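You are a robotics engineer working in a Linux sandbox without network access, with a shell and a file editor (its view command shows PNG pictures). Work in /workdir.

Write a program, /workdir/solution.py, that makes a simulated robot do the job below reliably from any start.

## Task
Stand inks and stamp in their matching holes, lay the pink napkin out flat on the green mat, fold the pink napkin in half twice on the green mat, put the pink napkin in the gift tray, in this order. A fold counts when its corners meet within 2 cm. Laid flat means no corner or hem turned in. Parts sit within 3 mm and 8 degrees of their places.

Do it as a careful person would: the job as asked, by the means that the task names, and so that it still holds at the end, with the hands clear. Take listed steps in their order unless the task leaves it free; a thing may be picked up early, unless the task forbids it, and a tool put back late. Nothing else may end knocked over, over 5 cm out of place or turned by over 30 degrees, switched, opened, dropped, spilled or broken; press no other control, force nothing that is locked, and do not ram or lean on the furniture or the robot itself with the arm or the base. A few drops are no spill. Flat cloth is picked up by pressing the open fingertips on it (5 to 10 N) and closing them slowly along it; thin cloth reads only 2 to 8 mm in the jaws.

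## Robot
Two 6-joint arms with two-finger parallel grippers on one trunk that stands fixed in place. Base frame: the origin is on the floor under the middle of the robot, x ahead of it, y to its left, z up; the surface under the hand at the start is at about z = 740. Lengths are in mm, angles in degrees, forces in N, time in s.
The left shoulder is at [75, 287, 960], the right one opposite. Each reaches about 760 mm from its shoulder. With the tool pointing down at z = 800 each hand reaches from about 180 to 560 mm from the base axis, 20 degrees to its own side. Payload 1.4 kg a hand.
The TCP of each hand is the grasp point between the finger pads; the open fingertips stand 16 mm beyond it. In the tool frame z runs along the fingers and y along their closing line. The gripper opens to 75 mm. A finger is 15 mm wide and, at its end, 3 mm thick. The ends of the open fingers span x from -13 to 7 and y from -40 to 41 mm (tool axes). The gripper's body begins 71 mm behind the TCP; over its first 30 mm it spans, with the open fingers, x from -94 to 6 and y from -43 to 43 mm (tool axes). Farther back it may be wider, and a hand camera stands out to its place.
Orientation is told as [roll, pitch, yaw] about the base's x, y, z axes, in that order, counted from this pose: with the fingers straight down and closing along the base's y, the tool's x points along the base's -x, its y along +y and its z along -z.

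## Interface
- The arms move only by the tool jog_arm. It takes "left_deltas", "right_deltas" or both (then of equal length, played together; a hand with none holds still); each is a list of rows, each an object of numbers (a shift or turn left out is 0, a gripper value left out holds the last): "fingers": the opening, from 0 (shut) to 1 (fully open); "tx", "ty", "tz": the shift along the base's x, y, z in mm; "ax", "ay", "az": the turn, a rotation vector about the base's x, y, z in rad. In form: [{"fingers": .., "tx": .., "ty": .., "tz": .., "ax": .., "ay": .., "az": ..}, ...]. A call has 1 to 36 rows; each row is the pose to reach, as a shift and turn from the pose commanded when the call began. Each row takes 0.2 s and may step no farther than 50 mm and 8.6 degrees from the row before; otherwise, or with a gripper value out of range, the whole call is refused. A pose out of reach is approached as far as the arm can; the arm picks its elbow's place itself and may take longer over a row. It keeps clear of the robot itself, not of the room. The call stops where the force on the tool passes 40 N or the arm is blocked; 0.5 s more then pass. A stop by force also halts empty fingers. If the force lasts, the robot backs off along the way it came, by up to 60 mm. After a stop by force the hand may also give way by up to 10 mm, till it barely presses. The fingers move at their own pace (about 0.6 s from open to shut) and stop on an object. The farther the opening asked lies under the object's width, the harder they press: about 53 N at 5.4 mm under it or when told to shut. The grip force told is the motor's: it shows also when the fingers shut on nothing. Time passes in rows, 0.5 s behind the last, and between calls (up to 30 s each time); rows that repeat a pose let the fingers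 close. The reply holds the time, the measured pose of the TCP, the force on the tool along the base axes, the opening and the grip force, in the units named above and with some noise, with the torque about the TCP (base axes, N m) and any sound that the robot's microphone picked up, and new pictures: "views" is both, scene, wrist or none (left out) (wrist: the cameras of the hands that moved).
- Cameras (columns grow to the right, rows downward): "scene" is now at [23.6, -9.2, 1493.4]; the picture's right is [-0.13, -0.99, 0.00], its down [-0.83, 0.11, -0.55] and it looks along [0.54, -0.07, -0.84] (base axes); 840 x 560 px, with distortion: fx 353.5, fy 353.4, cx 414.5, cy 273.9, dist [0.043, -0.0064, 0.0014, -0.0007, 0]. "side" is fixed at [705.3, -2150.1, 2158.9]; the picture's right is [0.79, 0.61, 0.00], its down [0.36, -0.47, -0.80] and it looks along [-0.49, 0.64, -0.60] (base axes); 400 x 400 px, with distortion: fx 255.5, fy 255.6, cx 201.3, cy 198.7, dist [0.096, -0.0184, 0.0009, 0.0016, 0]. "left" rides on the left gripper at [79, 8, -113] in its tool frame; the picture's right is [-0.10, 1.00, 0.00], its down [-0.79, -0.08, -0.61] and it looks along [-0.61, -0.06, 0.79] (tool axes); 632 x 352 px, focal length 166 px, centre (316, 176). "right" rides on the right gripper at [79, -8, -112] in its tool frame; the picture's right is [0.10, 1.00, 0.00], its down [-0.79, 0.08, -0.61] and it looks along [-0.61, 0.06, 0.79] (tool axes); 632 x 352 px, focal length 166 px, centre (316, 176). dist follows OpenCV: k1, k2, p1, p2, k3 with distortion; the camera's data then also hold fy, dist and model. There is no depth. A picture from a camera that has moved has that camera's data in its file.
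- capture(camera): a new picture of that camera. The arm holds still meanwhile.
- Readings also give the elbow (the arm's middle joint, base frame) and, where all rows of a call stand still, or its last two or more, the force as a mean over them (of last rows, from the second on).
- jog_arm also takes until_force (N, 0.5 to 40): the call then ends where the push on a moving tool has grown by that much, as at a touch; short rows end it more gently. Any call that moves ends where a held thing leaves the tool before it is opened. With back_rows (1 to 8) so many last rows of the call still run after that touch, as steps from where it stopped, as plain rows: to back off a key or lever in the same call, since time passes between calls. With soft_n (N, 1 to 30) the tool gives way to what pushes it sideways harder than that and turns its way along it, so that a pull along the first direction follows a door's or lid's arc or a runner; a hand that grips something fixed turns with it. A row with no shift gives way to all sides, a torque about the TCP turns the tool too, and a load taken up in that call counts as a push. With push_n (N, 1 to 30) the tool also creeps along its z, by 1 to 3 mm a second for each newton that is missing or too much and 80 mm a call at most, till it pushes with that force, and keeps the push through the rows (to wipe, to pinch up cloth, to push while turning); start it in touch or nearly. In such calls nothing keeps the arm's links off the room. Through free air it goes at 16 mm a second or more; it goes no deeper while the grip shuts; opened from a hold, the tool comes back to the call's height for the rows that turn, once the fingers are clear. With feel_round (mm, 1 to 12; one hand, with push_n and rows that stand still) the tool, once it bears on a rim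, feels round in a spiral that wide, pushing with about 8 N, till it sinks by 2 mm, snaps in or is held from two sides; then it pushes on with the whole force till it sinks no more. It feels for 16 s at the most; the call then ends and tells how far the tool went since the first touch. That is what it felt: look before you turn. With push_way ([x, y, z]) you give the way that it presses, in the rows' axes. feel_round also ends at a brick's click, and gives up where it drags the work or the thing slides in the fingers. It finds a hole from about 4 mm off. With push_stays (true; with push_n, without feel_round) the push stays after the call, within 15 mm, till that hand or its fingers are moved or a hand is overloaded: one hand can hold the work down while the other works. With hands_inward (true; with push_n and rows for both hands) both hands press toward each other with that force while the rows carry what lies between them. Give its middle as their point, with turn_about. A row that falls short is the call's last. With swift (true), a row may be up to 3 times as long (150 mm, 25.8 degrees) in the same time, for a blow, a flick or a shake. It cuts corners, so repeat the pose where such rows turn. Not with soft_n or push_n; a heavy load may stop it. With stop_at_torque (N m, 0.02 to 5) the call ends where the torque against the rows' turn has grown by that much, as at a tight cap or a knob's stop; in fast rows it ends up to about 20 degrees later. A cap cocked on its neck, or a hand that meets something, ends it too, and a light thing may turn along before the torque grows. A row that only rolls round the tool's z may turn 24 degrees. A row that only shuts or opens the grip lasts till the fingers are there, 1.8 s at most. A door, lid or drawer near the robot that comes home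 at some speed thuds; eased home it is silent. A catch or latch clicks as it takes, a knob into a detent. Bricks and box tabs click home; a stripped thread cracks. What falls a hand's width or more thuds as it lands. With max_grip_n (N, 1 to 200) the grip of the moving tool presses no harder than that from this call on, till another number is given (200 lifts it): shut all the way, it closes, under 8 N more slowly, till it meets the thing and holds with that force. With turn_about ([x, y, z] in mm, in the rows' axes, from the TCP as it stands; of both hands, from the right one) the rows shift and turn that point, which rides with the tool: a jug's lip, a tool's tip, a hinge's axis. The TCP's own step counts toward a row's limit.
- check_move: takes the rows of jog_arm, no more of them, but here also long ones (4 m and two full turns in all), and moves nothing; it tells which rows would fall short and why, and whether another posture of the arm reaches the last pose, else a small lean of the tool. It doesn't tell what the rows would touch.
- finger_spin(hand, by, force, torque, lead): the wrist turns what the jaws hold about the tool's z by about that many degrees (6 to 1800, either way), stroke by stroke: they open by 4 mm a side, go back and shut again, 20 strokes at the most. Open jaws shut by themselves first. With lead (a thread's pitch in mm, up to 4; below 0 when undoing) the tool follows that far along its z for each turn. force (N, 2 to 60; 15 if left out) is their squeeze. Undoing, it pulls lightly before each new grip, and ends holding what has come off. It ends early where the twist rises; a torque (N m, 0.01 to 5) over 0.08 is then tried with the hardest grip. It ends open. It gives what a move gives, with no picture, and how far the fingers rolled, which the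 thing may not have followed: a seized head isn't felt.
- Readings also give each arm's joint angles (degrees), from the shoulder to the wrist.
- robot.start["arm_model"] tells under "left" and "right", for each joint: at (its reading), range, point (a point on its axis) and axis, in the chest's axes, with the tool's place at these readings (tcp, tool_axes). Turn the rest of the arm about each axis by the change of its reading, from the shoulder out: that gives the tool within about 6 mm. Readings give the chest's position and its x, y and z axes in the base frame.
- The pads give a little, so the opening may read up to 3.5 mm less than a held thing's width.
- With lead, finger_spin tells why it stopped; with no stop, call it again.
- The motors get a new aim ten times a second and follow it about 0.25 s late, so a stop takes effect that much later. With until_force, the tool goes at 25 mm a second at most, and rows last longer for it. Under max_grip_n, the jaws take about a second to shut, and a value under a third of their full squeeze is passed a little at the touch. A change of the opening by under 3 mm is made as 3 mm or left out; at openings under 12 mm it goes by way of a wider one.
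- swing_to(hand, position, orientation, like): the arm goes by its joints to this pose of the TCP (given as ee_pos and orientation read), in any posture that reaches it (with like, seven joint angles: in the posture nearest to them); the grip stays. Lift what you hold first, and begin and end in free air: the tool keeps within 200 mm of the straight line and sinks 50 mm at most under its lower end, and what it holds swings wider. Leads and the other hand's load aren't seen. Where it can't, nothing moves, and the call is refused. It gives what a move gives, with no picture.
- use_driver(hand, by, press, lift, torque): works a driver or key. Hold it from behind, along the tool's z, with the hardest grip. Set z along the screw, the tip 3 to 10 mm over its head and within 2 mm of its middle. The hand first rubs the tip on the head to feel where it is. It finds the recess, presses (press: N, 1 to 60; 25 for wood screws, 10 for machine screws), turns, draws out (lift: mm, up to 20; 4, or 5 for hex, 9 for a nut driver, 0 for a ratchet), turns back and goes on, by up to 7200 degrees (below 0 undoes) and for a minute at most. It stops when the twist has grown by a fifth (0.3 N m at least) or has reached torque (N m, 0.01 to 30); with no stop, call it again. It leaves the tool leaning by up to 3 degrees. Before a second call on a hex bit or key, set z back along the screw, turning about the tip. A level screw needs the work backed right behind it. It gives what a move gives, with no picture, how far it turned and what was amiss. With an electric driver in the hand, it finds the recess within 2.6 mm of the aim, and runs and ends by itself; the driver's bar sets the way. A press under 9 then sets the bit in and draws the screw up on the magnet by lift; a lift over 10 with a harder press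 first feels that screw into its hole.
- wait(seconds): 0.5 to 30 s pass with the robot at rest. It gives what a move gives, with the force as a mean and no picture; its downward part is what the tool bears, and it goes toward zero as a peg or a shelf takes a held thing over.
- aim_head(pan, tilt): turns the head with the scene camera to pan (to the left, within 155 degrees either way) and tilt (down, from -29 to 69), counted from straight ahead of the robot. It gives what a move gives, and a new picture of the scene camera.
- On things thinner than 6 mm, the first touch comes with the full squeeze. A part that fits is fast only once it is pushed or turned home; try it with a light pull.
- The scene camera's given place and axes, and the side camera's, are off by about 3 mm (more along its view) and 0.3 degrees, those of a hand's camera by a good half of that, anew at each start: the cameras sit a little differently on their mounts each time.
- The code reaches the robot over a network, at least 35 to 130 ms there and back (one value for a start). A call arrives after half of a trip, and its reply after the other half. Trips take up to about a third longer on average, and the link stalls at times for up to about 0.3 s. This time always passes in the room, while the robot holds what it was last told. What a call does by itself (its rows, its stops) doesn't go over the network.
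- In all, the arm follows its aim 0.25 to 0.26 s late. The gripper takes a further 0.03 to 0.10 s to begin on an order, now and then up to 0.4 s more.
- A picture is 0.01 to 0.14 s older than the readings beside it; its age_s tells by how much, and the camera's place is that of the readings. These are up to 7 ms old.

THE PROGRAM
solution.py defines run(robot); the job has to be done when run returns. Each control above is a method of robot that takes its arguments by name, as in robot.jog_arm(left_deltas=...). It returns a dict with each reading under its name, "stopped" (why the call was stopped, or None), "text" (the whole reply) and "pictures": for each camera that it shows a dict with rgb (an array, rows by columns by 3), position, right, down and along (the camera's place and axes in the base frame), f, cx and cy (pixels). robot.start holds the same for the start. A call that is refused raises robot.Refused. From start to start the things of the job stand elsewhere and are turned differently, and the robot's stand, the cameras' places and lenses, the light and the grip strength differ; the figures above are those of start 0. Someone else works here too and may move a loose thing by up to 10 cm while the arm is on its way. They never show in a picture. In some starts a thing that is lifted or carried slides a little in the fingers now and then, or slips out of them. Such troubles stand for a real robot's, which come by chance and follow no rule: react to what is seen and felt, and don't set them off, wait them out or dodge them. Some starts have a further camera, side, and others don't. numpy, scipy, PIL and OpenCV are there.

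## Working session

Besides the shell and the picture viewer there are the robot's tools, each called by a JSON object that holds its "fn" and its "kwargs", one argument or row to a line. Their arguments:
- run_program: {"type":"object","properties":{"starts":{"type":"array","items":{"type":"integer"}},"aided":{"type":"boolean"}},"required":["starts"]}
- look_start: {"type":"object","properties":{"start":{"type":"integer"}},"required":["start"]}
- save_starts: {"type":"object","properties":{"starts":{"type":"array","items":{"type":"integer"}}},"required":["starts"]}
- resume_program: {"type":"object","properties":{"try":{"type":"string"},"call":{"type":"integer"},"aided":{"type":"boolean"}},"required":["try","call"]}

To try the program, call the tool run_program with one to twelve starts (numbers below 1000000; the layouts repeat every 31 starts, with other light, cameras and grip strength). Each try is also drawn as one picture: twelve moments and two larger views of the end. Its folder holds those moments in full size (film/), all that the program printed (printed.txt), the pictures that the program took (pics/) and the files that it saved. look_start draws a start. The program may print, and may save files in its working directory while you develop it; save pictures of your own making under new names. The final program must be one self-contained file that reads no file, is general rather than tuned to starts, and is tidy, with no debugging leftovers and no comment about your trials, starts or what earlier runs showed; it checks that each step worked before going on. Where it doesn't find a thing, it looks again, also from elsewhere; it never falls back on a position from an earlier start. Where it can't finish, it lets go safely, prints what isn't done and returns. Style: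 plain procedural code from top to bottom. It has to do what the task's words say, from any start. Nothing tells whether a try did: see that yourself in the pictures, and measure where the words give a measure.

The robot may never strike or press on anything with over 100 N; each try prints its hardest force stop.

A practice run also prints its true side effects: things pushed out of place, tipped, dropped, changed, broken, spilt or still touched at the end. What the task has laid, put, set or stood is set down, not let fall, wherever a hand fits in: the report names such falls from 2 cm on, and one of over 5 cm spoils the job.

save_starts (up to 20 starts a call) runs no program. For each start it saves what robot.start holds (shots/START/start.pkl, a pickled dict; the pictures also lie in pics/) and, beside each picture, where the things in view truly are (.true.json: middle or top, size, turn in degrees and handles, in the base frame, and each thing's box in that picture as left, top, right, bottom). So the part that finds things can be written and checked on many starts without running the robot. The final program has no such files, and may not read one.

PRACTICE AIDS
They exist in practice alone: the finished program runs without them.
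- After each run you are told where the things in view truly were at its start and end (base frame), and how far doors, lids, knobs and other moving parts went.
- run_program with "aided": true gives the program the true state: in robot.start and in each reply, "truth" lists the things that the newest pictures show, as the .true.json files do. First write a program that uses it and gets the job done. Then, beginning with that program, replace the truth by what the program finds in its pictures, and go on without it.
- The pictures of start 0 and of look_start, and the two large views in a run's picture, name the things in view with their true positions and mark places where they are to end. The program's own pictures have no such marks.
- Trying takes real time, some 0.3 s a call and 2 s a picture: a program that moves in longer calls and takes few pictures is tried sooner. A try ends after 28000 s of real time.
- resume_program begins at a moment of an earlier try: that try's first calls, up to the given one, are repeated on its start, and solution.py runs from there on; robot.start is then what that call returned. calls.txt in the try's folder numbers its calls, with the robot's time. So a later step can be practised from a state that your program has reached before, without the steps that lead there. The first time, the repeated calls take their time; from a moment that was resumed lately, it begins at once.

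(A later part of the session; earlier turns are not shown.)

```bash
cd /workdir; cat dev/p4_cloth.py
```

```text
# ---------------------------------------------------------------- seeing the napkin

NAPKIN = 312.0
CLOTH_Z = 744.0


def resampled(line, spacing=2.0):
    closed = np.vstack([line, line[:1]])
    run = np.r_[0, np.cumsum(np.linalg.norm(np.diff(closed, axis=0), axis=1))]
    return np.stack([np.interp(np.arange(0, run[-1], spacing), run, closed[:, k]) for k in (0, 1)], 1)


def napkin_outline(pic, mat, z=CLOTH_Z):
    """The napkin's outline at a height, anticlockwise with a point every 2 mm, or None."""
    low = mat[:2] + [-300, -640]
    cells = low + 2.0 * np.moveaxis(np.indices((350, 600)), 0, -1)
    pixels = project(pic, np.dstack([cells, np.full(cells.shape[:2], z)]))
    mask = ((sample(likeness(pic, 'pink'), pixels) > 0.5) & in_picture(pic, pixels)).astype(np.uint8)
    mask = cv2.morphologyEx(cv2.morphologyEx(mask, cv2.MORPH_CLOSE, square(3)), cv2.MORPH_OPEN, square(3))
    line = max(cv2.findContours(mask, cv2.RETR_EXTERNAL, cv2.CHAIN_APPROX_NONE)[0], key=cv2.contourArea, default=None)
    if line is None or cv2.contourArea(line) < 1000:
        return None
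    line = low + 2.0 * line[:, 0, ::-1]
    line = resampled(gaussian_filter1d(line, 1.5, axis=0, mode='wrap')[::1 if area(line) > 0 else -1])
    outward = unit(np.roll(line, -2, 0) - np.roll(line, 2, 0))[:, ::-1] * [1, -1]
    offsets = np.arange(-7, 7.1, 1.0)
    scans = line[:, None] + outward[:, None] * offsets[:, None]
    colours = sample(smooth(pic, 0.7) / pic['white'], project(pic, np.dstack([scans, np.full(scans.shape[:2], z)])))
    pinkness = colours @ [1, -2, 1]
    fall = pinkness[:, :-4] - pinkness[:, 4:]
    weights = np.maximum(fall - 0.6 * fall.max(1, keepdims=True), 0) + 1e-9
    shifts = gaussian_filter1d(weights @ offsets[2:-2] / weights.sum(1), 1.5, mode='wrap')
    return resampled(line + outward * shifts[:, None])


def area(line):
    return cv2.contourArea(np.float32(line), True)


def depth_in(line, points):
    """How far points lie inside an outline."""
    line = np.float32(line[::2])
    return np.array([cv2.pointPolygonTest(line, (float(x), float(y)), True) for x, y in points[:, :2]])


def corner_at(line, index):
    """The corner near a point of the outline: its tip, its angle, its two edges' ways and how far they run straight."""
    line = np.roll(line, -index, 0)
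    ways, middles, runs = [], [], []
    for edge in (line, line[::-1]):
        middle = edge[4:22].mean(0)
        way = np.linalg.svd(edge[4:22] - middle)[2][0]
        way *= np.sign(way @ (middle - line[0]))
        run = 22
        while run < min(170, len(edge) // 2):
            chord = unit(edge[run] - edge[4])
            if np.abs((edge[4:run] - edge[4]) @ [chord[1], -chord[0]]).max() > 4:
                break
            run += 1
        ways, middles, runs = ways + [way], middles + [middle], runs + [2.0 * run]
    angle = (heading(ways[1]) - heading(ways[0])) % 360
    tip = line[0]
    if 50 < angle < 130:
        tip = middles[0] + ways[0] * np.linalg.solve(np.c_[ways[0], -ways[1]], middles[1] - middles[0])[0]
    return {'tip': tip, 'angle': angle, 'ways': ways, 'runs': runs, 'blunt': np.linalg.norm(line - tip, axis=1).min(),
            'index': index}


def corners_of(line):
    """All corners that stick out of the outline."""
    ahead, behind = unit(np.roll(line, -12, 0) - line), unit(line - np.roll(line, 12, 0))
    turn = np.degrees(np.arctan2(behind[:, 0] * ahead[:, 1] - behind[:, 1] * ahead[:, 0], (ahead * behind).sum(1)))
    peaks = np.flatnonzero((turn == maximum_filter1d(turn, 21, mode='wrap')) & (turn > min(35, turn.max() - 1)))
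    return [corner_at(line, index) for index in peaks]


def doubt(corner):
    """How unlike a flat corner of the napkin a corner of its outline is."""
    return abs(corner['angle'] - 90) + 3 * max(corner['blunt'] - 3, 0) + sum(max(90 - run, 0) for run in corner['runs']) / 4


def four_corners(line):
    """Where the four straight sides that fit an outline meet, anticlockwise from the far right."""
    box = cv2.boxPoints(cv2.minAreaRect(np.float32(line))).astype(float)
    box = box[np.argsort([(heading(corner - box.mean(0)) + 90) % 360 for corner in box])]
    sides = []
    for start, end in zip(box, np.roll(box, -1, 0)):
        along, inward = to_frame(np.r_[start, np.radians(heading(end - start))], line).T
        size, breadth = np.linalg.norm(end - start), inward.max()
        near = line[(np.abs(along - size / 2) < 0.38 * size) & (inward < breadth / 4)]
        sides.append(cv2.fitLine(np.float32(near if len(near) > 5 else [start, end]), cv2.DIST_HUBER, 2, 0.01, 0.01).reshape(2, 2))
    return np.array([b + v * np.linalg.solve(np.c_[u, -v], b - a)[1] for (u, a), (v, b) in zip(np.roll(sides, 1, 0), sides)])


def frame_of(corners):
    ahead = unit(corners[0] + corners[1] - corners[2] - corners[3])
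    left = unit(corners[1] + corners[2] - corners[0] - corners[3])
    return np.r_[corners.mean(0), np.radians(heading(ahead + [left[1], -left[0]]))]


def roughness(line):
    """By how many mm the worst corner, hem or side of an outline falls short of the flat napkin's."""
    corners = four_corners(line)
    dent = depth_in(resampled(corners), line).max()
    blunt = np.linalg.norm(line[:, None] - corners, axis=2).min(0).max()
    notch = depth_in(resampled(cv2.convexHull(np.float32(line))[:, 0]), line).max()
    short = NAPKIN - np.linalg.norm(corners - np.roll(corners, 1, 0), axis=1).min()
    return max(dent, 0.7 * blunt, notch, 0.7 * short, NAPKIN - area(line) / NAPKIN)


def look_at_napkin(S, sides=tuple(SIDES), z=CLOTH_Z):
    """Takes these hands out of the way and gives the napkin's outline."""
    withdraw(S, sides)
    pic = head_picture(S)
    line = napkin_outline(pic, S['mat'], z)
    keep(S, dict(pic, line=line), S.get('tag', ''))  #DEV
    naplog(S.get('tag', ''))  #DEV
    if line is None:
        raise Trouble('the napkin is not in view')
    return line


# ---------------------------------------------------------------- handling the napkin

def stance(S, side, xy, yaw, opening):
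    """The cost and the lean with which a hand that faces yaw can press its fingertips on the table at a point."""
    points, best = hand_points(opening), (np.inf, None)
    for lean in sorted(range(-15, 55, 3), key=lambda lean: abs(lean - 4)):
        cost = abs(lean - 4) / 3
        if cost < best[0]:
            low, high = (tips_at(at(xy, MAT_Z + z), tool(yaw, lean)) for z in (-14, 60))
            spare = min(margin(S, side, *low), margin(S, side, *high))
            if spare > 3:
                gap = min(room(S, side, low, points), room(S, side, high, points))
                best = min(best, (cost + 0.6 * max(12 - spare, 0) + max(8 - gap, 0) + 20 * max(-gap, 0), lean),
                           key=lambda entry: entry[0])
    return best


def bite_near(S, side, line, target, opening=34.0, inset=13.0):
    """The best (cost, point, yaw, lean) for pinching near a target with both fingertips on the napkin."""
    bearing = heading(target - arm_base(side))
    spots = target + grid(np.arange(-56, 57, 4), np.arange(-56, 57, 4))
    spots = spots[depth_in(line, spots) > inset]
    best = (np.inf, None, None, None)
    for turn in sorted(range(-90, 91, 15), key=abs):
        half = toward(bearing + turn + 90) * opening / 2
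        good = spots[np.minimum(depth_in(line, spots + half), depth_in(line, spots - half)) > inset]
        if len(good):
            spot = good[np.linalg.norm(good - target, axis=1).argmin()]
            cost = np.linalg.norm(spot - target) / 2 + abs(turn) / 10
            if cost < best[0]:
                effort, lean = stance(S, side, spot, bearing + turn, opening)
                best = min(best, (cost + effort, spot, bearing + turn, lean), key=lambda entry: entry[0])
    return best


def pressing(S, side, pose, force):
    """The pose to aim at so that the fingertips press straight down with a force where this pose puts them."""
    q = joints_for(S, side, *pose)
    heights = [p[2] + TIP * R[2, 2] for p, R in (forward(side, q + change) for change in 1e-3 * np.eye(7, 6))]
    return true_pose(side, S['model'][side], q - force * (np.array(heights[:6]) - heights[6]) / STIFFNESS)


def over(bites, height):
    """The poses that have the fingertips at a height over the mat at each (point, yaw, lean[, roll])."""
    return {side: tips_at(at(xy, MAT_Z + height), tool(*angles)) for side, (xy, *angles) in bites.items()}


def come_down(S, bites, opening, height=10.0):
    """Brings the open fingertips to just above the cloth.  False if they did not get there."""
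    for side, pose in over(bites, 70).items():
        if np.linalg.norm(pose[0] - S['aim'][side][0]) > 70 and not travel(S, side, pose, fingers={side: opening}):
            return False
    if not (move(S, over(bites, 35), hold=1, fingers=dict.fromkeys(bites, opening)) and move(S, over(bites, height), step=15, hold=1)):
        return False
    settle(S, bites, 2, 3)
    return True


def press(S, bites, force):
    return move(S, {side: [pose, pressing(S, side, pose, force)] for side, pose in over(bites, 0).items()}, step=10, hold=2)


def pinch(S, bites, opening=34.0, force=6.0, lift=28.0):
    """Presses the open fingertips on the cloth at each (point, yaw, lean), shuts them and lifts a little."""
    if not come_down(S, bites, opening):
        return False
    for _ in range(3):
        while not press(S, bites, force) and force > 12:
            force *= 0.85
        pressed = [np.r_[tips(S, side) - bites[side][0], S['reply'][side + '_force'][2]] for side in bites]  #DEV
        steps = {side: np.maximum(width(S, side) - opening / 7 * np.arange(1, 8), 0) for side in bites}
        if grip(S, {side: np.where(step < 4, 0, step) for side, step in steps.items()}, rows=7):
            break
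    misses = [tips(S, side) - bites[side][0] for side in bites]  #DEV
    move(S, {side: [pose, over(bites, lift)[side]] for side, pose in over(bites, 4).items()}, step=12, hold=1)
    say('pinch', [(side, np.r_[tuple(b)]) for side, b in bites.items()], pressed, misses, [width(S, side) for side in bites])  #DEV
    return all(holds_cloth(S, side) for side in bites)


def holds_cloth(S, side):
    return 0.9 < width(S, side) < 22


def tips(S, side):
    p, R = hand(S, side)
    return (p + TIP * R[:, 2])[:2]


def aloft(S, side, xy, z, yaw=None, lean=2, roll=0):
    """The pose with the fingertips at a point, or as near to it as the arm reaches."""
    xy = np.array(xy[:2], float)
    while not (found := reaching(S, side, at(xy, z), yaw, lean, 6, roll)):
        xy -= 5 * unit(xy - arm_base(side) - 450 * unit(xy - arm_base(side)))
    return tips_at(at(xy, z), tool(*found, roll))


def frames_round(S, turns):
    return grid(np.arange(230, 720, 5), S['mat'][1] + np.arange(-420, 150, 5), np.radians(turns))


def in_frames(frames, points):
    """The same points laid out in each of many frames."""
    c, s = np.cos(frames[:, 2:]), np.sin(frames[:, 2:])
    u, v = np.array(points, float).T
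    return np.dstack([frames[:, :1] + c * u - s * v, frames[:, 1:2] + s * u + c * v])


def oblong(back, front, half):
    return np.array([(back, -half), (front, -half), (front, half), (back, half)], float)


def best_frame(S, frames, footprint, reaches, on_mat=0.0, extra=0.0):
    """Of these frames, the one where a footprint is clear of the tray and these (side, point, limit) are in reach."""
    covered = in_frames(frames, resampled(np.array(footprint, float), 25))
    gaps = off_tray(S, covered)
    cost = extra + 2 * np.maximum(S['mat'][:2] + [-205, -420] - covered, 0).max((1, 2))
    cost += on_mat * np.maximum(np.abs(to_frame(S['mat'], in_frames(frames, footprint))) - MAT_SIZE / 2 + 25, 0).max(1).sum(1)
    cost += 0.3 * np.maximum(25 - gaps.min(1), 0) ** 2 + 40 * (gaps < 1).sum(1)
    for side, point, limit in reaches:
        point = in_frames(frames, [point])[:, 0]
        far = np.linalg.norm(point - arm_base(side), axis=1)
        cost += np.maximum(far - limit, 0) ** 2 / 100 + np.maximum(260 - far, 0) + np.maximum(265 - point[:, 0], 0)
    return frames[cost.argmin()]


def lay(S, frame, length, holds, slack=0.0, drag=90.0):
    """Lifts the held napkin clear and lays it down so that it trails from the frame's origin along its x.

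    holds gives each hand's (y in the frame, yaw, roll).  Two hands part by up to slack more, till the napkin is taut.
    """
    def point(side, ahead):
        return from_frame(frame, [ahead, holds[side][0] + np.sign(holds[side][0]) * wider], 0)[:2]

    def stage(ahead, z):
        return {side: aloft(S, side, point(side, ahead), z, yaw, 2, roll) for side, (_, yaw, roll) in holds.items()}

    top, run, wider = MAT_Z + length + 12, length + drag, 0.0
    while run > length and not all(point(side, run)[0] > max(250, S['mat'][0] - 200)
                                   and reaching(S, side, at(point(side, run), top), yaw, 2, 6, roll)
                                   for side, (_, yaw, roll) in holds.items()):
        run -= 5
    start, rise = stage(run, top), {}
    for side, (_, _, roll) in holds.items():
        (p, R), (far, turned) = S['aim'][side], start[side]
        spot, R_half = between((p + TIP * R[:, 2], R), (far + TIP * turned[:, 2], turned), 0.4)
        half_way = aloft(S, side, spot, MAT_Z + max(0.65 * length, 150), heading(R_half[:, 0]) + 180, 2, roll)
        rise[side] = [(p + UP * 50, R), half_way, start[side]][0 if p[2] < top else 2:]
    if not move(S, rise, step=32, hold=3):
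        return False
    settle(S, holds, 4, 1)
    for _ in range(int(slack / 7)):
        wider += 7
        move(S, stage(run, top), hold=1)
        settle(S, holds, 4, 1)
        lack = (np.linalg.norm(point('left', run) - point('right', run)) - np.linalg.norm(tips(S, 'left') - tips(S, 'right'))) / 2
        if lack > 7:
            wider -= lack
            break
    naplog('up run %d wider %d' % (run, wider))  #DEV
    late = 0.6 * (run - length)
    stages = [stage(late + (run - late) * share, MAT_Z + 24 + (top - MAT_Z - 24) * share) for share in (0.8, 0.6, 0.4, 0.2, 0)]
    stages.append(stage(0, MAT_Z + 16))
    return (move(S, {side: [poses[side] for poses in stages] for side in holds}, step=26, hold=1)
            and all(holds_cloth(S, side) for side in holds))


def release(S, sides=tuple(SIDES), opening=40.0, height=6.0):
    """Lets go of the napkin on the table.  What still hangs from a hand is first brought down over the mat."""
    def heights(z):
        return {side: (at(S['aim'][side][0], z - TIP * S['aim'][side][1][2, 2]), S['aim'][side][1]) for side in sides}

    empty = [side for side in sides if width(S, side) > 22]
    withdraw(S, empty)
    sides = [side for side in sides if side not in empty]
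    if any(hand(S, side)[0][2] > MAT_Z + 75 for side in sides):
        spots = {side: S['mat'][:2] + [-30, -80 + 100 * SIDES[side] * (len(sides) - 1)] for side in sides}
        move(S, {side: [aloft(S, side, spot, z) for z in (max(S['aim'][side][0][2], 900), 800)] for side, spot in spots.items()}, step=28)
    if sides:
        move(S, heights(MAT_Z + height), step=14, hold=1)
        grip(S, dict.fromkeys(sides, opening))
        move(S, heights(MAT_Z + 70), step=22)


# ---------------------------------------------------------------- laying the napkin out flat

def trail_from_corner(S, line):
    """Lays the napkin along its diagonal from a corner in the right hand.  Gives the outline, or None."""
    options = [(doubt(corner) / 2, corner['tip']) for corner in corners_of(line)]
    for count in range(2):
        bites = [(cost + 15 * S['dice'].random(), bite_near(S, 'right', line, target))
                 for cost, target in sorted(options, key=lambda option: option[0])[:5]]
        cost, (effort, *bite) = min(bites, key=lambda entry: entry[0] + entry[1][0])
        if effort == np.inf:
            return None
        frame = best_frame(S, frames_round(S, np.arange(40, 101, 10)), [(0, 0), (260, -130), (430, 0), (260, 150)],
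                           [('right', (0, 0), 350), ('right', (490, 0), 590), ('left', (270, -60), 500)])
        if not (pinch(S, {'right': bite}) and lay(S, frame, 400, {'right': (0, None, 0)})):
            return None
        S['tag'] = 'kite'  #DEV
        line = look_at_napkin(S, ['left'])
        far = np.linalg.norm(line - tips(S, 'right'), axis=1)
        say('kite', frame, far.max())  #DEV
        if far.max() > 330 or count:
            return line
        release(S)
        options = [(0, line[far.argmax()])]


def open_out(S, line):
    """Keeps one corner in the right hand while the left hand works its way to the next, laying the napkin from both."""
    line, dropped = trail_from_corner(S, line), None
    for _ in range(3):
        if line is None or not holds_cloth(S, 'right'):
            return
        held, options = tips(S, 'right'), []
        axis = np.r_[held, np.radians(heading(line[np.linalg.norm(line - held, axis=1).argmax()] - held))]
        for corner in corners_of(line):
            ahead, aside = to_frame(axis, line[corner['index']])
            if ahead > 100 and abs(aside) > 25 and (dropped is None or np.linalg.norm(corner['tip'] - dropped) > 110):
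                effort, *bite = bite_near(S, 'left', line, corner['tip'])
                cost = effort + abs(np.hypot(ahead, aside) - 285) / 2 + doubt(corner) / 4 - min(abs(aside), 100) / 4
                options.append((cost, bite))
                say('shoulder', line[corner['index']], round(ahead), round(aside), round(corner['angle']), round(min(effort, 999)), round(min(cost, 999)))  #DEV
        cost, bite = min(options, key=lambda option: option[0], default=(np.inf, None))
        if cost == np.inf:
            return
        if pinch(S, {'left': bite}):
            frame = best_frame(S, frames_round(S, [180]), [(0, -160), (300, -210), (320, 150), (0, 160)],
                               [('left', (0, -140), 600), ('right', (0, 140), 600), ('left', (370, -140), 520)])
            half = np.linalg.norm(tips(S, 'left') - tips(S, 'right')) / 2
            say('lay', frame, half)  #DEV
            if not lay(S, frame, 290, {side: (sign * (10 - min(half, 140)), 0, 0) for side, sign in SIDES.items()}, 70):
                return
            dropped = tips(S, 'left')
        release(S, ['left'])
        S['tag'] = 'chord'  #DEV
        line = look_at_napkin(S, ['left'])
        if area(line) > 0.75 * NAPKIN ** 2 or best_edge(line)[0] < 45:
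            return


def best_edge(line):
    """The (doubt, left corner, right corner) of the near or far edge of the napkin that lies most open."""
    best = (np.inf, None, None)
    for first, second in itertools.permutations(corners_of(line), 2):
        chord = second['tip'] - first['tip']
        stretch = np.roll(line, -first['index'], 0)[:(second['index'] - first['index']) % len(line)]
        bulge = np.abs((stretch - first['tip']) @ unit([chord[1], -chord[0]])).max()
        cost = doubt(first) + doubt(second) + abs(np.linalg.norm(chord) - NAPKIN) + 2 * max(bulge - 5, 0)
        if abs(chord[1]) > 0.7 * np.linalg.norm(chord) and cost < best[0]:
            best = (cost, second['tip'], first['tip']) if chord[1] > 0 else (cost, first['tip'], second['tip'])
    return best


def flat_place(S, way):
    """The frame for the flat napkin, toward the mat's far (1) or near (-1) edge."""
    frames = grid([S['mat'][0] + 24 * way], S['mat'][1] + np.arange(-130, 60, 4), np.radians([-6, -3, 0, 3, 6]))
    return best_frame(S, frames, oblong(-157, 157, 157), [(side, (0, 135 * sign), 450) for side, sign in SIDES.items()],
                      4.0, 200 * np.abs(frames[:, 2]))


def spread(S, line, left, right):
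    """Takes the napkin by two neighbouring corners and lays it out on the mat."""
    opening, inset = 36.0, 14.0
    along = unit(left - right)
    ahead = np.array([along[1], -along[0]])
    way = np.sign((line.mean(0) - left) @ ahead)
    bites = {}
    for side, corner in (('left', left), ('right', right)):
        spot = corner + (way * inset - 2) * ahead - SIDES[side] * (opening / 2 + inset + 1) * along
        for _ in range(15):
            if depth_in(line, spot + 2 * ahead + np.outer([-1, 1], along) * opening / 2).min() > inset - 2:
                break
            spot = spot + 2 * (way * ahead - SIDES[side] * along)
        effort, lean = stance(S, side, spot, heading(ahead), opening)
        if effort > 60:
            return False
        bites[side] = spot, heading(ahead), lean
    half = np.linalg.norm(bites['left'][0] - bites['right'][0]) / 2
    place = flat_place(S, -way)
    start = from_frame(place, [way * (inset - NAPKIN / 2), 0], 0)
    frame = np.r_[np.clip(start[0], 270, 660), start[1], place[2] + np.radians(90 - 90 * way)]
    yaw = np.degrees(place[2])
    say('spread', way, frame, half)  #DEV
    if not (pinch(S, bites, opening) and lay(S, frame, NAPKIN - inset, {side: (sign * way * half, yaw, 0) for side, sign in SIDES.items()})):
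        return True

    def poses(out, z, force=0):
        spots = {side: from_frame(frame, [0, sign * way * (half + out)], 0) for side, sign in SIDES.items()}
        return {side: pressing(S, side, aloft(S, side, spot, MAT_Z + z, yaw), force) for side, spot in spots.items()}

    move(S, poses(-4, 0, 2), step=8, hold=1)
    move(S, poses(20, 0, 2), step=4.4, fingers=dict.fromkeys(SIDES, np.linspace(0, opening + 4, 7)[1:]), hold=2)
    move(S, poses(20, 60), step=20)
    return True


def pull_smooth(S, line):
    """Presses on the two leading corners and slides the napkin along the mat, which draws it smooth."""
    corners = four_corners(line)
    now = frame_of(corners)
    way = 1 if now[0] < S['mat'][0] else -1
    goal = flat_place(S, way)
    bites, ends = {}, {}
    for side, sign in SIDES.items():
        spot = to_frame(now, corners[{(1, -1): 0, (1, 1): 1, (-1, 1): 2, (-1, -1): 3}[way, sign]]) - [way * 30, sign * 38]
        start, end = from_frame(now, spot, 0)[:2], from_frame(goal, spot + [0, sign * 8], 0)[:2]
        options = []
        for yaw in -sign * np.array([0, 25, 50, 75]):
            (cost, lean), (later, leaned) = stance(S, side, start, yaw, 24), stance(S, side, end, yaw, 24)
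            options.append((cost + later + abs(yaw) / 10, yaw, lean, leaned))
        cost, yaw, lean, leaned = min(options, key=lambda option: option[0])
        if cost > 100:
            return False
        bites[side], ends[side] = (start, yaw, lean), (end, yaw, leaned)
    say('pull', way, now, goal, bites)  #DEV
    if come_down(S, bites, 24) and press(S, bites, 4):
        move(S, {side: pressing(S, side, pose, 4) for side, pose in over(ends, 0).items()}, step=8, hold=2)
        say('pulled', [np.r_[tips(S, side) - ends[side][0], S['reply'][side + '_force'][2]] for side in SIDES])  #DEV
        lifted = {side: hand(S, side) for side in SIDES}
        move(S, {side: [(p + UP * 3, R), (p + UP * 50, R)] for side, (p, R) in lifted.items()}, step=18)
    return True


def middle_bites(S, line):
    """Bites for both hands, facing each other, at the ends of the flat napkin's middle line; None if out of reach."""
    corners = four_corners(line)
    ends = {'left': (corners[1] + corners[2]) / 2, 'right': (corners[0] + corners[3]) / 2}
    bites = {}
    for side, sign in SIDES.items():
        inward = sign * unit(ends['right'] - ends['left'])
        spot = ends[side] + 20 * inward
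        effort, lean = stance(S, side, spot, heading(inward), 34)
        if effort > 30:
            return None
        bites[side] = spot, heading(inward), lean
    return bites


def lay_flat(S):
    """Works on the napkin till it lies flat on the mat, ready for folding.  Gives its outline."""
    pulls = spreads = 0
    for count in range(45):
        line = look_at_napkin(S)
        opened = area(line) > 0.8 * NAPKIN ** 2
        rough = roughness(line) if opened else np.inf
        edge = best_edge(line)
        say('RESULT', S.get('tag'), flat_errors(S), 'edge', round(min(edge[0], 999)), 'area %.3f rough %.1f' % (area(line) / 312 ** 2, rough))  #DEV
        if rough < 6.5 + count / 15 and off_rim(S['mat'], line).max() < 0 and middle_bites(S, line):
            return line
        if rough < 32 and pulls < 3 and np.linalg.norm(line.mean(0) - flat_place(S, 0)[:2]) < 90 and pull_smooth(S, line):
            pulls += 1
            S['tag'] = 'pull'  #DEV
        elif edge[0] < (200 if opened else 70) and spreads < 5 and spread(S, line, *edge[1:]):
            pulls, spreads = 0, spreads + 1
            S['tag'] = 'spread'  #DEV
        else:
            open_out(S, line)
            pulls, spreads = 3, 0
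            S['tag'] = 'open'  #DEV
        release(S)
    raise Trouble('the napkin does not come to lie flat')
```

```bash
cd /workdir; cat dev/p1_base.py
```

```text
"""Stands the inks and the stamp in the gift tray, lays the napkin flat, folds it twice and puts it in the tray.

Lengths are in mm and angles in radians unless a name or a comment says degrees.  A pose is (position, rotation
matrix).  S is the dict that holds the robot, its last reply and all that has been measured so far.
"""
import itertools

import cv2
import numpy as np
from scipy.ndimage import gaussian_filter1d, map_coordinates, maximum_filter1d
from scipy.optimize import least_squares
from scipy.spatial.transform import Rotation

# ---------------------------------------------------------------- the arms

SIDES = {'left': 1, 'right': -1}
DOWN = np.diag([-1.0, 1.0, -1.0])
UP = np.array([0.0, 0.0, 1.0])
JOINT_POINTS = np.array([[60, 0, 919], [80, 0, 960], [80, 0, 1224], [325, 0, 1284], [325, 0, 1210], [325, 0, 1210.0]])
JOINT_AXES = np.array([[0, 0, 1], [0, 1, 0], [0, 1, 0], [0, 1, 0], [1, 0, 0], [0, 0, 1.0]])
HOME_TCP = np.array([281, 0, 1043.7])
JOINT_LOW = np.radians([-140, -80, -68, -172, -80, -112])
JOINT_HIGH = np.radians([140, 110, 80, -5, 80, 112])
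BACKLASH = np.radians([0.17, 0.05, 0.02, 0.02, 0.12, 0.07])
STIFFNESS = np.array([80, 80, 80, 10, 10, 10.0])
JOINT_LAG = np.array([0, 0, 0, 0.45, 0.45, 0.45])
TIP = 16.0


def rot(vector):
    return cv2.Rodrigues(np.asarray(vector, float))[0]


def rotvec(R):
    return Rotation.from_matrix(R).as_rotvec()


def unit(v):
    return np.asarray(v, float) / (np.linalg.norm(v, axis=-1, keepdims=True) + 1e-12)


def heading(v):
    return np.degrees(np.arctan2(v[1], v[0]))


def toward(degrees):
    return np.array([np.cos(np.radians(degrees)), np.sin(np.radians(degrees))])


def wrap(degrees, period=360):
    return (degrees + period / 2) % period - period / 2


def at(xy, z):
    return np.array([xy[0], xy[1], z], float)


def grid(*ranges):
    return np.array(list(itertools.product(*ranges)), float)


def tool(yaw=0.0, lean=0.0, roll=0.0):
    """Fingers down, the hand facing yaw, the fingers leaning ahead by lean and to the left by roll (degrees)."""
    yaw, lean, roll = np.radians([yaw, lean, roll])
    return rot([0, 0, yaw]) @ rot([roll, 0, 0]) @ rot([0, -lean, 0]) @ DOWN


def arm_base(side):
    return np.array([60.0, 300.0 * SIDES[side]])


def forward(side, q):
    R, t = np.eye(3), np.array([0.0, 300.0 * SIDES[side], 0.0])
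    for point, axis, angle in zip(JOINT_POINTS, JOINT_AXES, q):
        turn = rot(axis * angle)
        t, R = R @ (point - turn @ point) + t, R @ turn
    return R @ HOME_TCP + t, R @ DOWN


def inverse(side, p, R):
    """Joint angles for a pose; the arm is taken as stretched where the pose is too far."""
    wrist = p + R @ [-44, 0, -166.3] - at(arm_base(side), 960)
    pan = np.arctan2(wrist[1], wrist[0])
    M = rot([0, 0, -pan]) @ R @ DOWN
    pitch, tilt, spin = np.arctan2(M[0, 2], M[2, 2]), -np.arcsin(np.clip(M[1, 2], -1, 1)), np.arctan2(M[1, 0], M[1, 1])
    r, z = np.hypot(wrist[0], wrist[1]) - 20 + 74 * np.sin(pitch), wrist[2] + 74 * np.cos(pitch)
    upper, fore, span = 264.0, np.hypot(245, 60), np.hypot(r, z)
    shoulder = np.arctan2(r, z) - np.arccos(np.clip((upper ** 2 + span ** 2 - fore ** 2) / (2 * upper * span), -1, 1))
    slope = np.arctan2(r - upper * np.sin(shoulder), z - upper * np.cos(shoulder)) - np.arctan2(245, 60)
    return np.array([pan, shoulder, slope - shoulder, pitch - slope, tilt, spin])


def read_pose(reply, side):
    R = Rotation.from_euler('xyz', reply[side + '_orientation'], degrees=True).as_matrix() @ DOWN
    return np.array(reply[side + '_ee_pos'], float), R


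def true_pose(side, model, q):
    """Where the tool is at these joint readings; model holds joint offsets (degrees), base shift, camera errors."""
    p, R = forward(side, q + np.radians(model[:6]))
    return p + model[6:9], R


def joints_for(S, side, p, R):
    model = S['model'][side]
    return inverse(side, p - model[6:9], R) - np.radians(model[:6])


def margin(S, side, p, R):
    """Degrees that the joints have left to their limits at a pose; below 0 it is out of reach."""
    q = joints_for(S, side, p, R)
    return np.degrees(min((q - JOINT_LOW).min(), (JOINT_HIGH - q).min()))


def joints_read(S, side):
    return inverse(side, *read_pose(S['reply'], side))


def joints_now(S, side):
    q = joints_read(S, side)
    return q - BACKLASH * np.tanh((S['command'][side] - q) / 0.003)


def hand(S, side):
    return true_pose(side, S['model'][side], joints_now(S, side))


def friction(q):
    """By how much each joint's command has to lead it before it moves."""
    reach = 264 * np.sin(q[1]) + 130
    return np.radians([0.25, 0.35 + 0.0042 * max(reach, 60), 1.0, 0.7, 0.85, 0.75])


# ---------------------------------------------------------------- moving

class Trouble(Exception):
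    """The job cannot be carried on."""


def send(S, plans, fingers=None, **options):
    """Plays rows of commanded joint angles, one list for each side, and keeps track of the command."""
    count = len(next(iter(plans.values())))
    for first in range(0, count, 36):
        rows = {}
        for side, plan in plans.items():
            p0, R0 = forward(side, S['command'][side])
            rows[side + '_deltas'] = []
            for k in range(first, min(first + 36, count)):
                p, R = forward(side, plan[k])
                row = dict(zip(('tx', 'ty', 'tz', 'ax', 'ay', 'az'), map(float, np.r_[p - p0, rotvec(R @ R0.T)])))
                if fingers and side in fingers:
                    openings = np.atleast_1d(fingers[side])
                    row['fingers'] = float(np.clip(openings[min(k, len(openings) - 1)] / 75, 0, 1))
                rows[side + '_deltas'].append(row)
        if first + 36 < count:
            S['reply'] = S['robot'].jog_arm(**rows, **dict(options, views='none'))
        else:
            S['reply'] = S['robot'].jog_arm(**rows, **dict({'views': 'none'}, **options))
        for side, plan in plans.items():
            S['command'][side] = plan[min(first + 36, count) - 1]
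        if S['reply']['stopped']:
            print('stopped:', S['reply']['stopped'])
            for side in plans:
                S['command'][side] = joints_read(S, side)
                S['aim'][side] = hand(S, side)
            return False
        if 'out of reach' in S['reply']['text']:
            for side in plans:
                start_afresh(S, side)
            return False
    return True


def start_afresh(S, side):
    """Makes the command known again, after the robot has changed it by itself, by swinging to where the hand is."""
    reply = S['reply']
    S['command'][side] = joints_read(S, side)
    try:
        S['reply'] = S['robot'].swing_to(hand=side, position=list(reply[side + '_ee_pos']), like=list(reply[side + '_joint angles']),
                                         orientation=list(reply[side + '_orientation']))
    except S['robot'].Refused as refusal:
        print('refused:', refusal)
    S['aim'][side] = hand(S, side)


def between(a, b, share):
    return a[0] + (b[0] - a[0]) * share, rot(rotvec(b[1] @ a[1].T) * share) @ a[1]


def move(S, paths, step=38.0, turn=6.5, hold=0, fingers=None, **options):
    """Leads the hands through lists of true poses, with the joints' friction allowed for.  False if stopped."""
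    paths = {side: [S['aim'][side]] + (path if isinstance(path, list) else [path]) for side, path in paths.items()}
    poses = {side: [] for side in paths}
    for k in range(len(next(iter(paths.values()))) - 1):
        need = max(max(np.linalg.norm(path[k + 1][0] - path[k][0]) / step,
                       np.degrees(np.linalg.norm(rotvec(path[k + 1][1] @ path[k][1].T))) / turn) for path in paths.values())
        count = max(1, int(np.ceil(need - 1e-6)))
        for side, path in paths.items():
            poses[side] += [between(path[k], path[k + 1], (i + 1) / count) for i in range(count)]
    plans = {}
    for side, path in paths.items():
        last = joints_read(S, side)
        lead = S['command'][side] - last
        plans[side] = []
        angles = [np.clip(joints_for(S, side, *pose), JOINT_LOW, JOINT_HIGH) for pose in poses[side]]
        for q, after in zip(angles, angles[1:] + angles[-1:]):
            limit = friction(q)
            lead = np.clip(lead + np.clip(5 * (q - last), -0.7 * limit, 0.7 * limit), -limit, limit)
            plans[side].append(q + lead + JOINT_LAG * (after - q))
            last = q
        plans[side] += plans[side][-1:] * hold
        S['aim'][side] = path[-1]
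    return send(S, in_small_steps(S, plans), fingers, **options)


def in_small_steps(S, plans):
    """Splits any row that is longer than the robot accepts."""
    def too_long(side, rows):
        poses = [forward(side, q) for q in rows]
        return any(np.linalg.norm(p1 - p0) > 48.5 or np.degrees(np.linalg.norm(rotvec(R1 @ R0.T))) > 8.3
                   for (p0, R0), (p1, R1) in zip(poses, poses[1:]))

    result = {side: [S['command'][side]] for side in plans}
    for k in range(len(next(iter(plans.values())))):
        count = 2
        while any(too_long(side, np.linspace(result[side][-1], plan[k], count)) for side, plan in plans.items()):
            count += 1
        for side, plan in plans.items():
            result[side] += list(np.linspace(result[side][-1], plan[k], count)[1:])
    return {side: rows[1:] for side, rows in result.items()}


def miss(S, side):
    """How far the fingertips are from where they are meant to be."""
    (p, R), (p_aim, R_aim) = hand(S, side), S['aim'][side]
    return p + TIP * R[:, 2] - p_aim - TIP * R_aim[:, 2]


def settle(S, sides, within=1.5, tries=4):
    """Works off what friction has left between the hands and their aims, the slant of the closing line included."""
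    for _ in range(tries):
        plans = {}
        for side in sides:
            slant = np.degrees(hand(S, side)[1][2, 1] - S['aim'][side][1][2, 1])
            if max(np.linalg.norm(miss(S, side)), 4 * abs(slant)) > within:
                goal, q = joints_for(S, side, *S['aim'][side]), joints_read(S, side)
                error = goal - joints_now(S, side)
                way, lead = np.sign(error), S['command'][side] - q
                wanted = q + error + way * np.clip(way * lead, 0.65 * friction(q), friction(q) + np.radians(1.5))
                plans[side] = [np.where(np.abs(error) > np.radians(0.08), wanted, S['command'][side])] * 2
        if not plans or not send(S, in_small_steps(S, plans)):
            break


def tips_at(point, R):
    """The pose that puts the fingertips at a point."""
    return np.asarray(point, float) - TIP * R[:, 2], R


def reaching(S, side, point, yaw=None, lean=10, spare=10, roll=0):
    """Yaw and lean, as near to the wished ones as reach allows, for the fingertips at a point; None if too far."""
    bearing = heading(point[:2] - arm_base(side))
    yaw = bearing if yaw is None else bearing + wrap(yaw - bearing)
    options = [(extra + 45 * share * abs(yaw - bearing) / 30, yaw + share * (bearing - yaw), lean + extra)
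               for share in np.linspace(0, 1, 6) for extra in range(0, 90 - int(lean), 3)]
    for _, turned, leaned in sorted(options):
        if margin(S, side, *tips_at(point, tool(turned, leaned, roll))) > spare:
            return turned, leaned
    return None


def grip(S, openings, rows=3, **options):
    """Moves the fingers to these openings (mm) with the arms at rest."""
    return send(S, {side: [S['command'][side]] * rows for side in openings}, openings, **options)


def width(S, side):
    return S['reply'][side + '_width']


def parked(side):
    return np.array([270.0, 300.0 if side == 'left' else -400.0, 1130.0]), tool(0 if side == 'left' else -25, 35)


def park(S, sides=tuple(SIDES), **options):
    return move(S, {side: parked(side) for side in sides}, step=44, **options)


# ---------------------------------------------------------------- cameras

def camera_axes(pic):
    u, _, v = np.linalg.svd(np.array([pic['right'], pic['down'], pic['along']], float).T)
    return u @ v


def placed(pic, p, R):
    return dict(pic, position=np.asarray(p, float), right=R[:, 0], down=R[:, 1], along=R[:, 2])


def nudged(pic, x):
    return placed(pic, pic['position'] + x[:3], rot(np.radians(x[3:6])) @ camera_axes(pic))


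def project(pic, points):
    c = (np.asarray(points, float) - pic['position']) @ np.array([pic['right'], pic['down'], pic['along']], float).T
    depth = np.maximum(c[..., 2], 1e-3)
    x, y = c[..., 0] / depth, c[..., 1] / depth
    if 'dist' in pic:
        k1, k2, p1, p2, k3 = pic['dist']
        r2 = np.minimum(x * x + y * y, 3.0)
        k = 1 + r2 * (k1 + r2 * (k2 + r2 * k3))
        x, y = x * k + 2 * p1 * x * y + p2 * (r2 + 2 * x * x), y * k + p1 * (r2 + 2 * y * y) + 2 * p2 * x * y
    return np.stack([x * pic['f'] + pic['cx'], y * pic.get('fy', pic['f']) + pic['cy']], -1)


def rays(pic, pixels):
    K = np.array([[pic['f'], 0, pic['cx']], [0, pic.get('fy', pic['f']), pic['cy']], [0, 0, 1]])
    flat = np.asarray(pixels, float).reshape(-1, 1, 2)
    flat = cv2.undistortPoints(flat, K, np.array(pic.get('dist', np.zeros(5)), float)).reshape(-1, 2)
    return np.c_[flat, np.ones(len(flat))] @ camera_axes(pic).T


def on_plane(pic, pixels, z):
    d = rays(pic, pixels)
    return pic['position'] + d * ((z - pic['position'][2]) / np.minimum(d[:, 2], -1e-3))[:, None]


def in_picture(pic, pixels, border=2):
    height, breadth = pic['rgb'].shape[:2]
    return ((pixels >= border) & (pixels <= [breadth - 1 - border, height - 1 - border])).all(-1)


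def sample(image, pixels):
    """The image's values at any array of pixel positions."""
    flat = np.asarray(pixels, float).reshape(-1, 2)
    layers = image[..., None] if image.ndim == 2 else image
    values = np.stack([map_coordinates(layers[..., c], flat.T[::-1], output=np.float32, order=1, mode='nearest')
                       for c in range(layers.shape[2])], -1)
    return values.reshape(np.shape(pixels)[:-1] + image.shape[2:])


def mounted(pic, mount, side, model, q):
    """A hand camera's picture with the place that the arm's model gives it."""
    p, R = true_pose(side, model, q)
    return placed(pic, p + R @ (mount[0] + model[9:12]), R @ rot(np.radians(model[12:15])) @ mount[1])


def hand_picture(S, side):
    """A new picture of a hand's camera, placed where that camera truly is."""
    S['reply'] = S['robot'].jog_arm(**{side + '_deltas': [{}]}, views='wrist')
    pic = S['reply']['pictures'][side]
    p, R = read_pose(S['reply'], side)
    S['mount'][side] = R.T @ (np.array(pic['position'], float) - p), R.T @ camera_axes(pic)
    return dict(mounted(pic, S['mount'][side], side, S['model'][side], joints_now(S, side)), side=side,
                white=S['white'].get(side))


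def head_picture(S):
    pic = S['robot'].capture(camera='scene')['pictures']['scene']
    return nudged(dict(pic, position=np.array(pic['position'], float), white=S['white'].get('head')), S['head error'])


# ---------------------------------------------------------------- the mat, and calibrating on its grid

TABLE_Z = 740.0
MAT_Z = 742.0
MAT_SIZE = np.array([380.0, 420.0])
GRID_SHARE = 0.9434


def to_frame(frame, points):
    """Points in a flat frame (x, y, turn)."""
    c, s = np.cos(frame[2]), np.sin(frame[2])
    return (np.asarray(points, float)[..., :2] - frame[:2]) @ np.array([[c, -s], [s, c]])


def from_frame(frame, points, z):
    c, s = np.cos(frame[2]), np.sin(frame[2])
    xy = np.asarray(points, float) @ np.array([[c, s], [-s, c]]) + frame[:2]
    return np.concatenate([xy, np.broadcast_to(z, xy.shape[:-1])[..., None]], -1)


def smooth(pic, sigma=1.0):
    return cv2.GaussianBlur(pic['rgb'].astype(np.float32), (0, 0), sigma)


def square(size):
    return np.ones((size, size), np.uint8)


def mat_mask(pic):
    red, green, blue = np.moveaxis(smooth(pic), -1, 0)
    mask = (((green - red) / (green + red + 20) > 0.09) & (green > 0.95 * blue)).astype(np.uint8)
    mask = cv2.morphologyEx(cv2.morphologyEx(mask, cv2.MORPH_CLOSE, square(5)), cv2.MORPH_OPEN, square(5))
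    count, labels, stats, _ = cv2.connectedComponentsWithStats(mask)
    if count < 2:
        return mask
    return np.isin(labels, 1 + np.flatnonzero(stats[1:, 4] > 0.1 * stats[1:, 4].max())).astype(np.uint8)


def mat_rim(pic, mask):
    """Pixels where the mat borders on the bare table."""
    outlines = cv2.findContours(mask, cv2.RETR_EXTERNAL, cv2.CHAIN_APPROX_NONE)[0]
    if not outlines:
        return np.zeros((0, 2))
    rim = np.vstack([outline[:, 0] for outline in outlines]).astype(float)
    rim = rim[in_picture(pic, rim, 5)][::2]
    soft = cv2.GaussianBlur(mask.astype(np.float32), (0, 0), 2)
    inward = sample(np.dstack([cv2.Sobel(soft, -1, 1, 0), cv2.Sobel(soft, -1, 0, 1)]), rim)
    inward /= np.linalg.norm(inward, axis=1)[:, None] + 1e-6
    image = smooth(pic)
    greenness = (image[..., 1] - image[..., 0]) / (image[..., 1] + image[..., 0] + 20)
    sharp = sample(greenness, rim + 2.5 * inward) - sample(greenness, rim - 2.5 * inward) > 0.12
    red, green, blue = sample(image, rim - 4 * inward).T
    bare = (green > 0.95 * np.median(image[..., 1][mask > 0])) & (red + blue < 2.14 * green) & (blue > 0.64 * red)
    return rim[sharp & bare]


def off_rim(mat, points):
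    return (np.abs(to_frame(mat, points)) - MAT_SIZE / 2).max(-1)


def softened(errors, scale):
    return np.sign(errors) * scale * np.sqrt(np.log1p((errors / scale) ** 2))


def grid_marks(pic, mat, mask, reach):
    """Points of the mat's grid lines, the pixels where those lines show, and the lines' normals in the picture."""
    lines = np.linspace(-0.5, 0.5, 17) * GRID_SHARE
    middles = (lines[1:] + lines[:-1]) / 2
    a, b = [v.ravel() for v in np.meshgrid(lines, np.r_[middles - 0.01, middles + 0.01])]
    marks, across = np.r_[np.c_[a, b], np.c_[b, a]] * MAT_SIZE, np.repeat(np.eye(2), len(a), 0)
    offsets = np.arange(-11, 11.01, 0.5)
    scans = project(pic, from_frame(mat, marks[:, None] + across[:, None] * offsets[:, None], MAT_Z))
    along = project(pic, from_frame(mat, marks + across[:, ::-1], MAT_Z)) - scans[:, 22]
    normals = along[:, ::-1] * [-1, 1] / (np.linalg.norm(along, axis=1)[:, None] + 1e-9)
    usable = in_picture(pic, scans).all(1) & (np.abs(((scans[:, 24] - scans[:, 22]) * normals).sum(1)) > 0.25)
    marks, scans, normals = marks[usable], scans[usable], normals[usable]
    light = smooth(pic, 0.7)[..., :2].sum(2)
    profiles = map_coordinates(light - cv2.GaussianBlur(light, (0, 0), 1.8), [scans[..., 1], scans[..., 0]], order=3)
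    n, i = np.arange(len(marks)), np.argmax(np.where(np.abs(offsets) <= reach, profiles, -99), 1).clip(1, 43)
    before, peak, after = profiles[n, i - 1], profiles[n, i], profiles[n, i + 1]
    shift = np.clip(0.5 * (before - after) / np.minimum(before - 2 * peak + after, -1e-6), -1, 1)
    found = scans[n, i] + shift[:, None] * (scans[n, i + 1] - scans[n, i - 1]) / 2
    good = (peak > 2.5) & (peak >= before) & (peak >= after) & (sample(cv2.erode(mask, square(5)), found) > 0.5)
    return marks[good], found[good], normals[good]


def find_mat(pic):
    """The mat's frame and the head camera's small error, or None."""
    mask = mat_mask(pic)
    rim_pixels = mat_rim(pic, mask)
    if len(rim_pixels) < 60:
        return None
    rim = on_plane(pic, rim_pixels, MAT_Z)
    inside = on_plane(pic, np.argwhere(mask)[::7, ::-1], MAT_Z)[:, :2].astype(np.float32)
    middle, _, turn = cv2.minAreaRect(inside)
    best = None
    for quarter in (0, 90):
        mat = np.r_[middle, np.radians(wrap(turn + quarter, 180))]
        for scale in (10, 2):
            mat = least_squares(lambda m: softened(off_rim(m, rim), scale), mat, x_scale=[1, 1, 0.01]).x
        x = np.r_[np.zeros(6), mat]
        for reach, scale in ((10, 2), (6, 0.6), (3, 0.3)):
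            marks, found, normals = grid_marks(nudged(pic, x), x[6:], mask, reach)
            fit = least_squares(lambda v: np.r_[softened(((project(nudged(pic, v), from_frame(v[6:], marks, MAT_Z))
                                                           - found) * normals).sum(1), scale),
                                                v[:6] / [3, 3, 4, 0.3, 0.3, 0.3] * 0.4], x, x_scale='jac')
            x = fit.x
        score = np.sum(np.abs(fit.fun[:-6]) < 0.35)
        on_rim = np.mean(np.abs(off_rim(x[6:], on_plane(nudged(pic, x), rim_pixels, MAT_Z))) < 8)
        if score > max(150, 0.7 * len(marks)) and on_rim > 0.75 and (best is None or score > best[0]):
            best = score, x[6:], x[:6]
    return best and best[1:]


def place_by_mat(pic, mat, rough):
    """The picture with its camera placed by the mat's grid, or None.  rough: the rim is matched first."""
    mask = mat_mask(pic)
    rim = mat_rim(pic, mask)
    if rough:
        rim = rim[np.abs(off_rim(mat, on_plane(pic, rim, MAT_Z))) < 80] if len(rim) else rim
        if len(rim) < 40:
            return None
        weight = 250 / np.linalg.norm(on_plane(pic, rim, MAT_Z) - pic['position'], axis=1)
        x = np.zeros(6)
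        for scale in (20, 6, 2):
            x = least_squares(lambda v: np.r_[0.3 * softened(off_rim(mat, on_plane(nudged(pic, v), rim, MAT_Z)) * weight,
                                                             scale), v / [4, 4, 4, 2.5, 2.5, 2.5]], x).x
        pic = nudged(pic, x)
    for reach, scale in ((10, 2), (8, 1), (5, 0.4), (3, 0.3))[0 if rough else 2:]:
        marks, found, normals = grid_marks(pic, mat, mask, reach)
        if len(marks) < 150:
            return None
        points = from_frame(mat, marks, MAT_Z)
        fit = least_squares(lambda v: np.r_[((project(nudged(pic, v), points) - found) * normals).sum(1), v * 0.03],
                            np.zeros(6), loss='cauchy', f_scale=scale)
        pic = nudged(pic, fit.x)
    if np.mean(np.abs(fit.fun[:-6]) < 0.5) < 0.85:
        return None
    if rough and np.mean(np.abs(off_rim(mat, on_plane(pic, rim, MAT_Z))) > 12) > 0.15:
        return None
    return pic


def table_white(pic, mat):
    """The colour in which this camera shows the white table round the mat."""
    points = from_frame(mat, grid(np.arange(-220, 300, 15), np.arange(-400, 400, 15)), TABLE_Z)
    pixels = project(pic, points[off_rim(mat, points) > 15])
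    colours = sample(smooth(pic), pixels[in_picture(pic, pixels)])
    colours = colours[(colours.min(1) > 0.62 * colours.max(1)) & (colours.max(1) < 252)]
    if len(colours) < 10:
        return np.full(3, 200, np.float32)
    return np.median(colours[colours[:, 1] > 0.7 * np.percentile(colours[:, 1], 80)], 0)


def learn_from(S, side, pic, rough=False):
    """Improves the arm's model by a hand picture that shows the mat.  False if the grid was not found."""
    seen = place_by_mat(pic, S['mat'], rough)
    if seen is None:
        return False
    S['sightings'][side].append((joints_now(S, side), seen['position'], camera_axes(seen)))
    mount = S['mount'][side]

    def errors(model):
        parts = [model / np.r_[0.6, 1, 1.2, 3, 3, 3, 12, 12, 8, 1.5, 1.5, 2.5, 0.25, 0.25, 0.25] * 0.6]
        for q, position, axes in S['sightings'][side][-24:]:
            guess = mounted({}, mount, side, model, q)
            turn = rotvec(camera_axes(guess) @ axes.T)
            shift = guess['position'] - position + np.cross(turn, -axes @ mount[1].T @ mount[0])
            parts.append(softened(np.r_[shift, 5 * np.degrees(turn)], 8 if rough else 2))
        return np.concatenate(parts)

    goal = joints_for(S, side, *S['aim'][side])
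    S['model'][side] = least_squares(errors, S['model'][side]).x
    S['aim'][side] = true_pose(side, S['model'][side], goal)
    return True


def calibrate(S, side):
    """Shows the mat to a hand's camera from several sides and fits the arm's model to it."""
    sign, whites = SIDES[side], []
    views = [(20, 70, 930, 0, 5, 0), (110, 0, 900, 45, 28, 0), (30, -60, 880, -15, 15, 0), (-40, 40, 850, -55, 0, 8),
             (-60, 130, 840, 20, 0, -10), (120, 130, 850, -30, 30, 0), (0, 0, 960, 0, 10, 0), (50, 100, 900, 30, 15, 0)]
    for count, (ahead, aside, z, turn, lean, roll) in enumerate(views):
        if count >= 6 and len(S['sightings'][side]) >= 5:
            break
        p = np.array([S['mat'][0] + ahead, np.clip(S['mat'][1] + sign * aside, -150, 150), z])
        p[1] = sign * max(sign * p[1], -70)
        bearing = heading(p[:2] - arm_base(side))
        for extra in range(0, 40, 4):
            R = tool(bearing, lean + extra, sign * roll) @ rot([0, 0, np.radians(sign * turn + bearing / 2)])
            if margin(S, side, p, R) > 8:
                break
            p[:2] -= 8 * toward(bearing)
        move(S, {side: (p, R)}, step=44, hold=1, fingers={side: 75})
        pic = hand_picture(S, side)
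        learn_from(S, side, pic, rough=True)
        whites.append(table_white(pic, S['mat']))
    S['white'][side] = np.median(whites, 0)
    if len(S['sightings'][side]) < 3:
        raise Trouble(f'the {side} hand camera does not find the grid of the mat')


def begin(robot):
    S = {'robot': robot, 'reply': robot.start, 'head error': np.zeros(6), 'mount': {}, 'white': {}, 'dice': np.random.default_rng(0),
         'model': {side: np.zeros(15) for side in SIDES}, 'sightings': {side: [] for side in SIDES}}
    S['command'] = {side: joints_read(S, side) for side in SIDES}
    S['aim'] = {side: hand(S, side) for side in SIDES}
    return S


def get_ready(S):
    """Clears the head's view, finds the mat and calibrates both arms on it."""
    park(S)
    for pan, tilt in ((0, 58), (0, 52), (10, 60), (-10, 60)):
        S['reply'] = S['robot'].aim_head(pan=pan, tilt=tilt)
        pic = S['reply']['pictures']['scene']
        found = find_mat(dict(pic, position=np.array(pic['position'], float)))
        if found:
            break
    else:
        raise Trouble('the green mat is not in view')
    S['mat'], S['head error'] = found
    S['white']['head'] = table_white(pic, S['mat'])
    for side in SIDES:
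        calibrate(S, side)
        park(S, [side])
```

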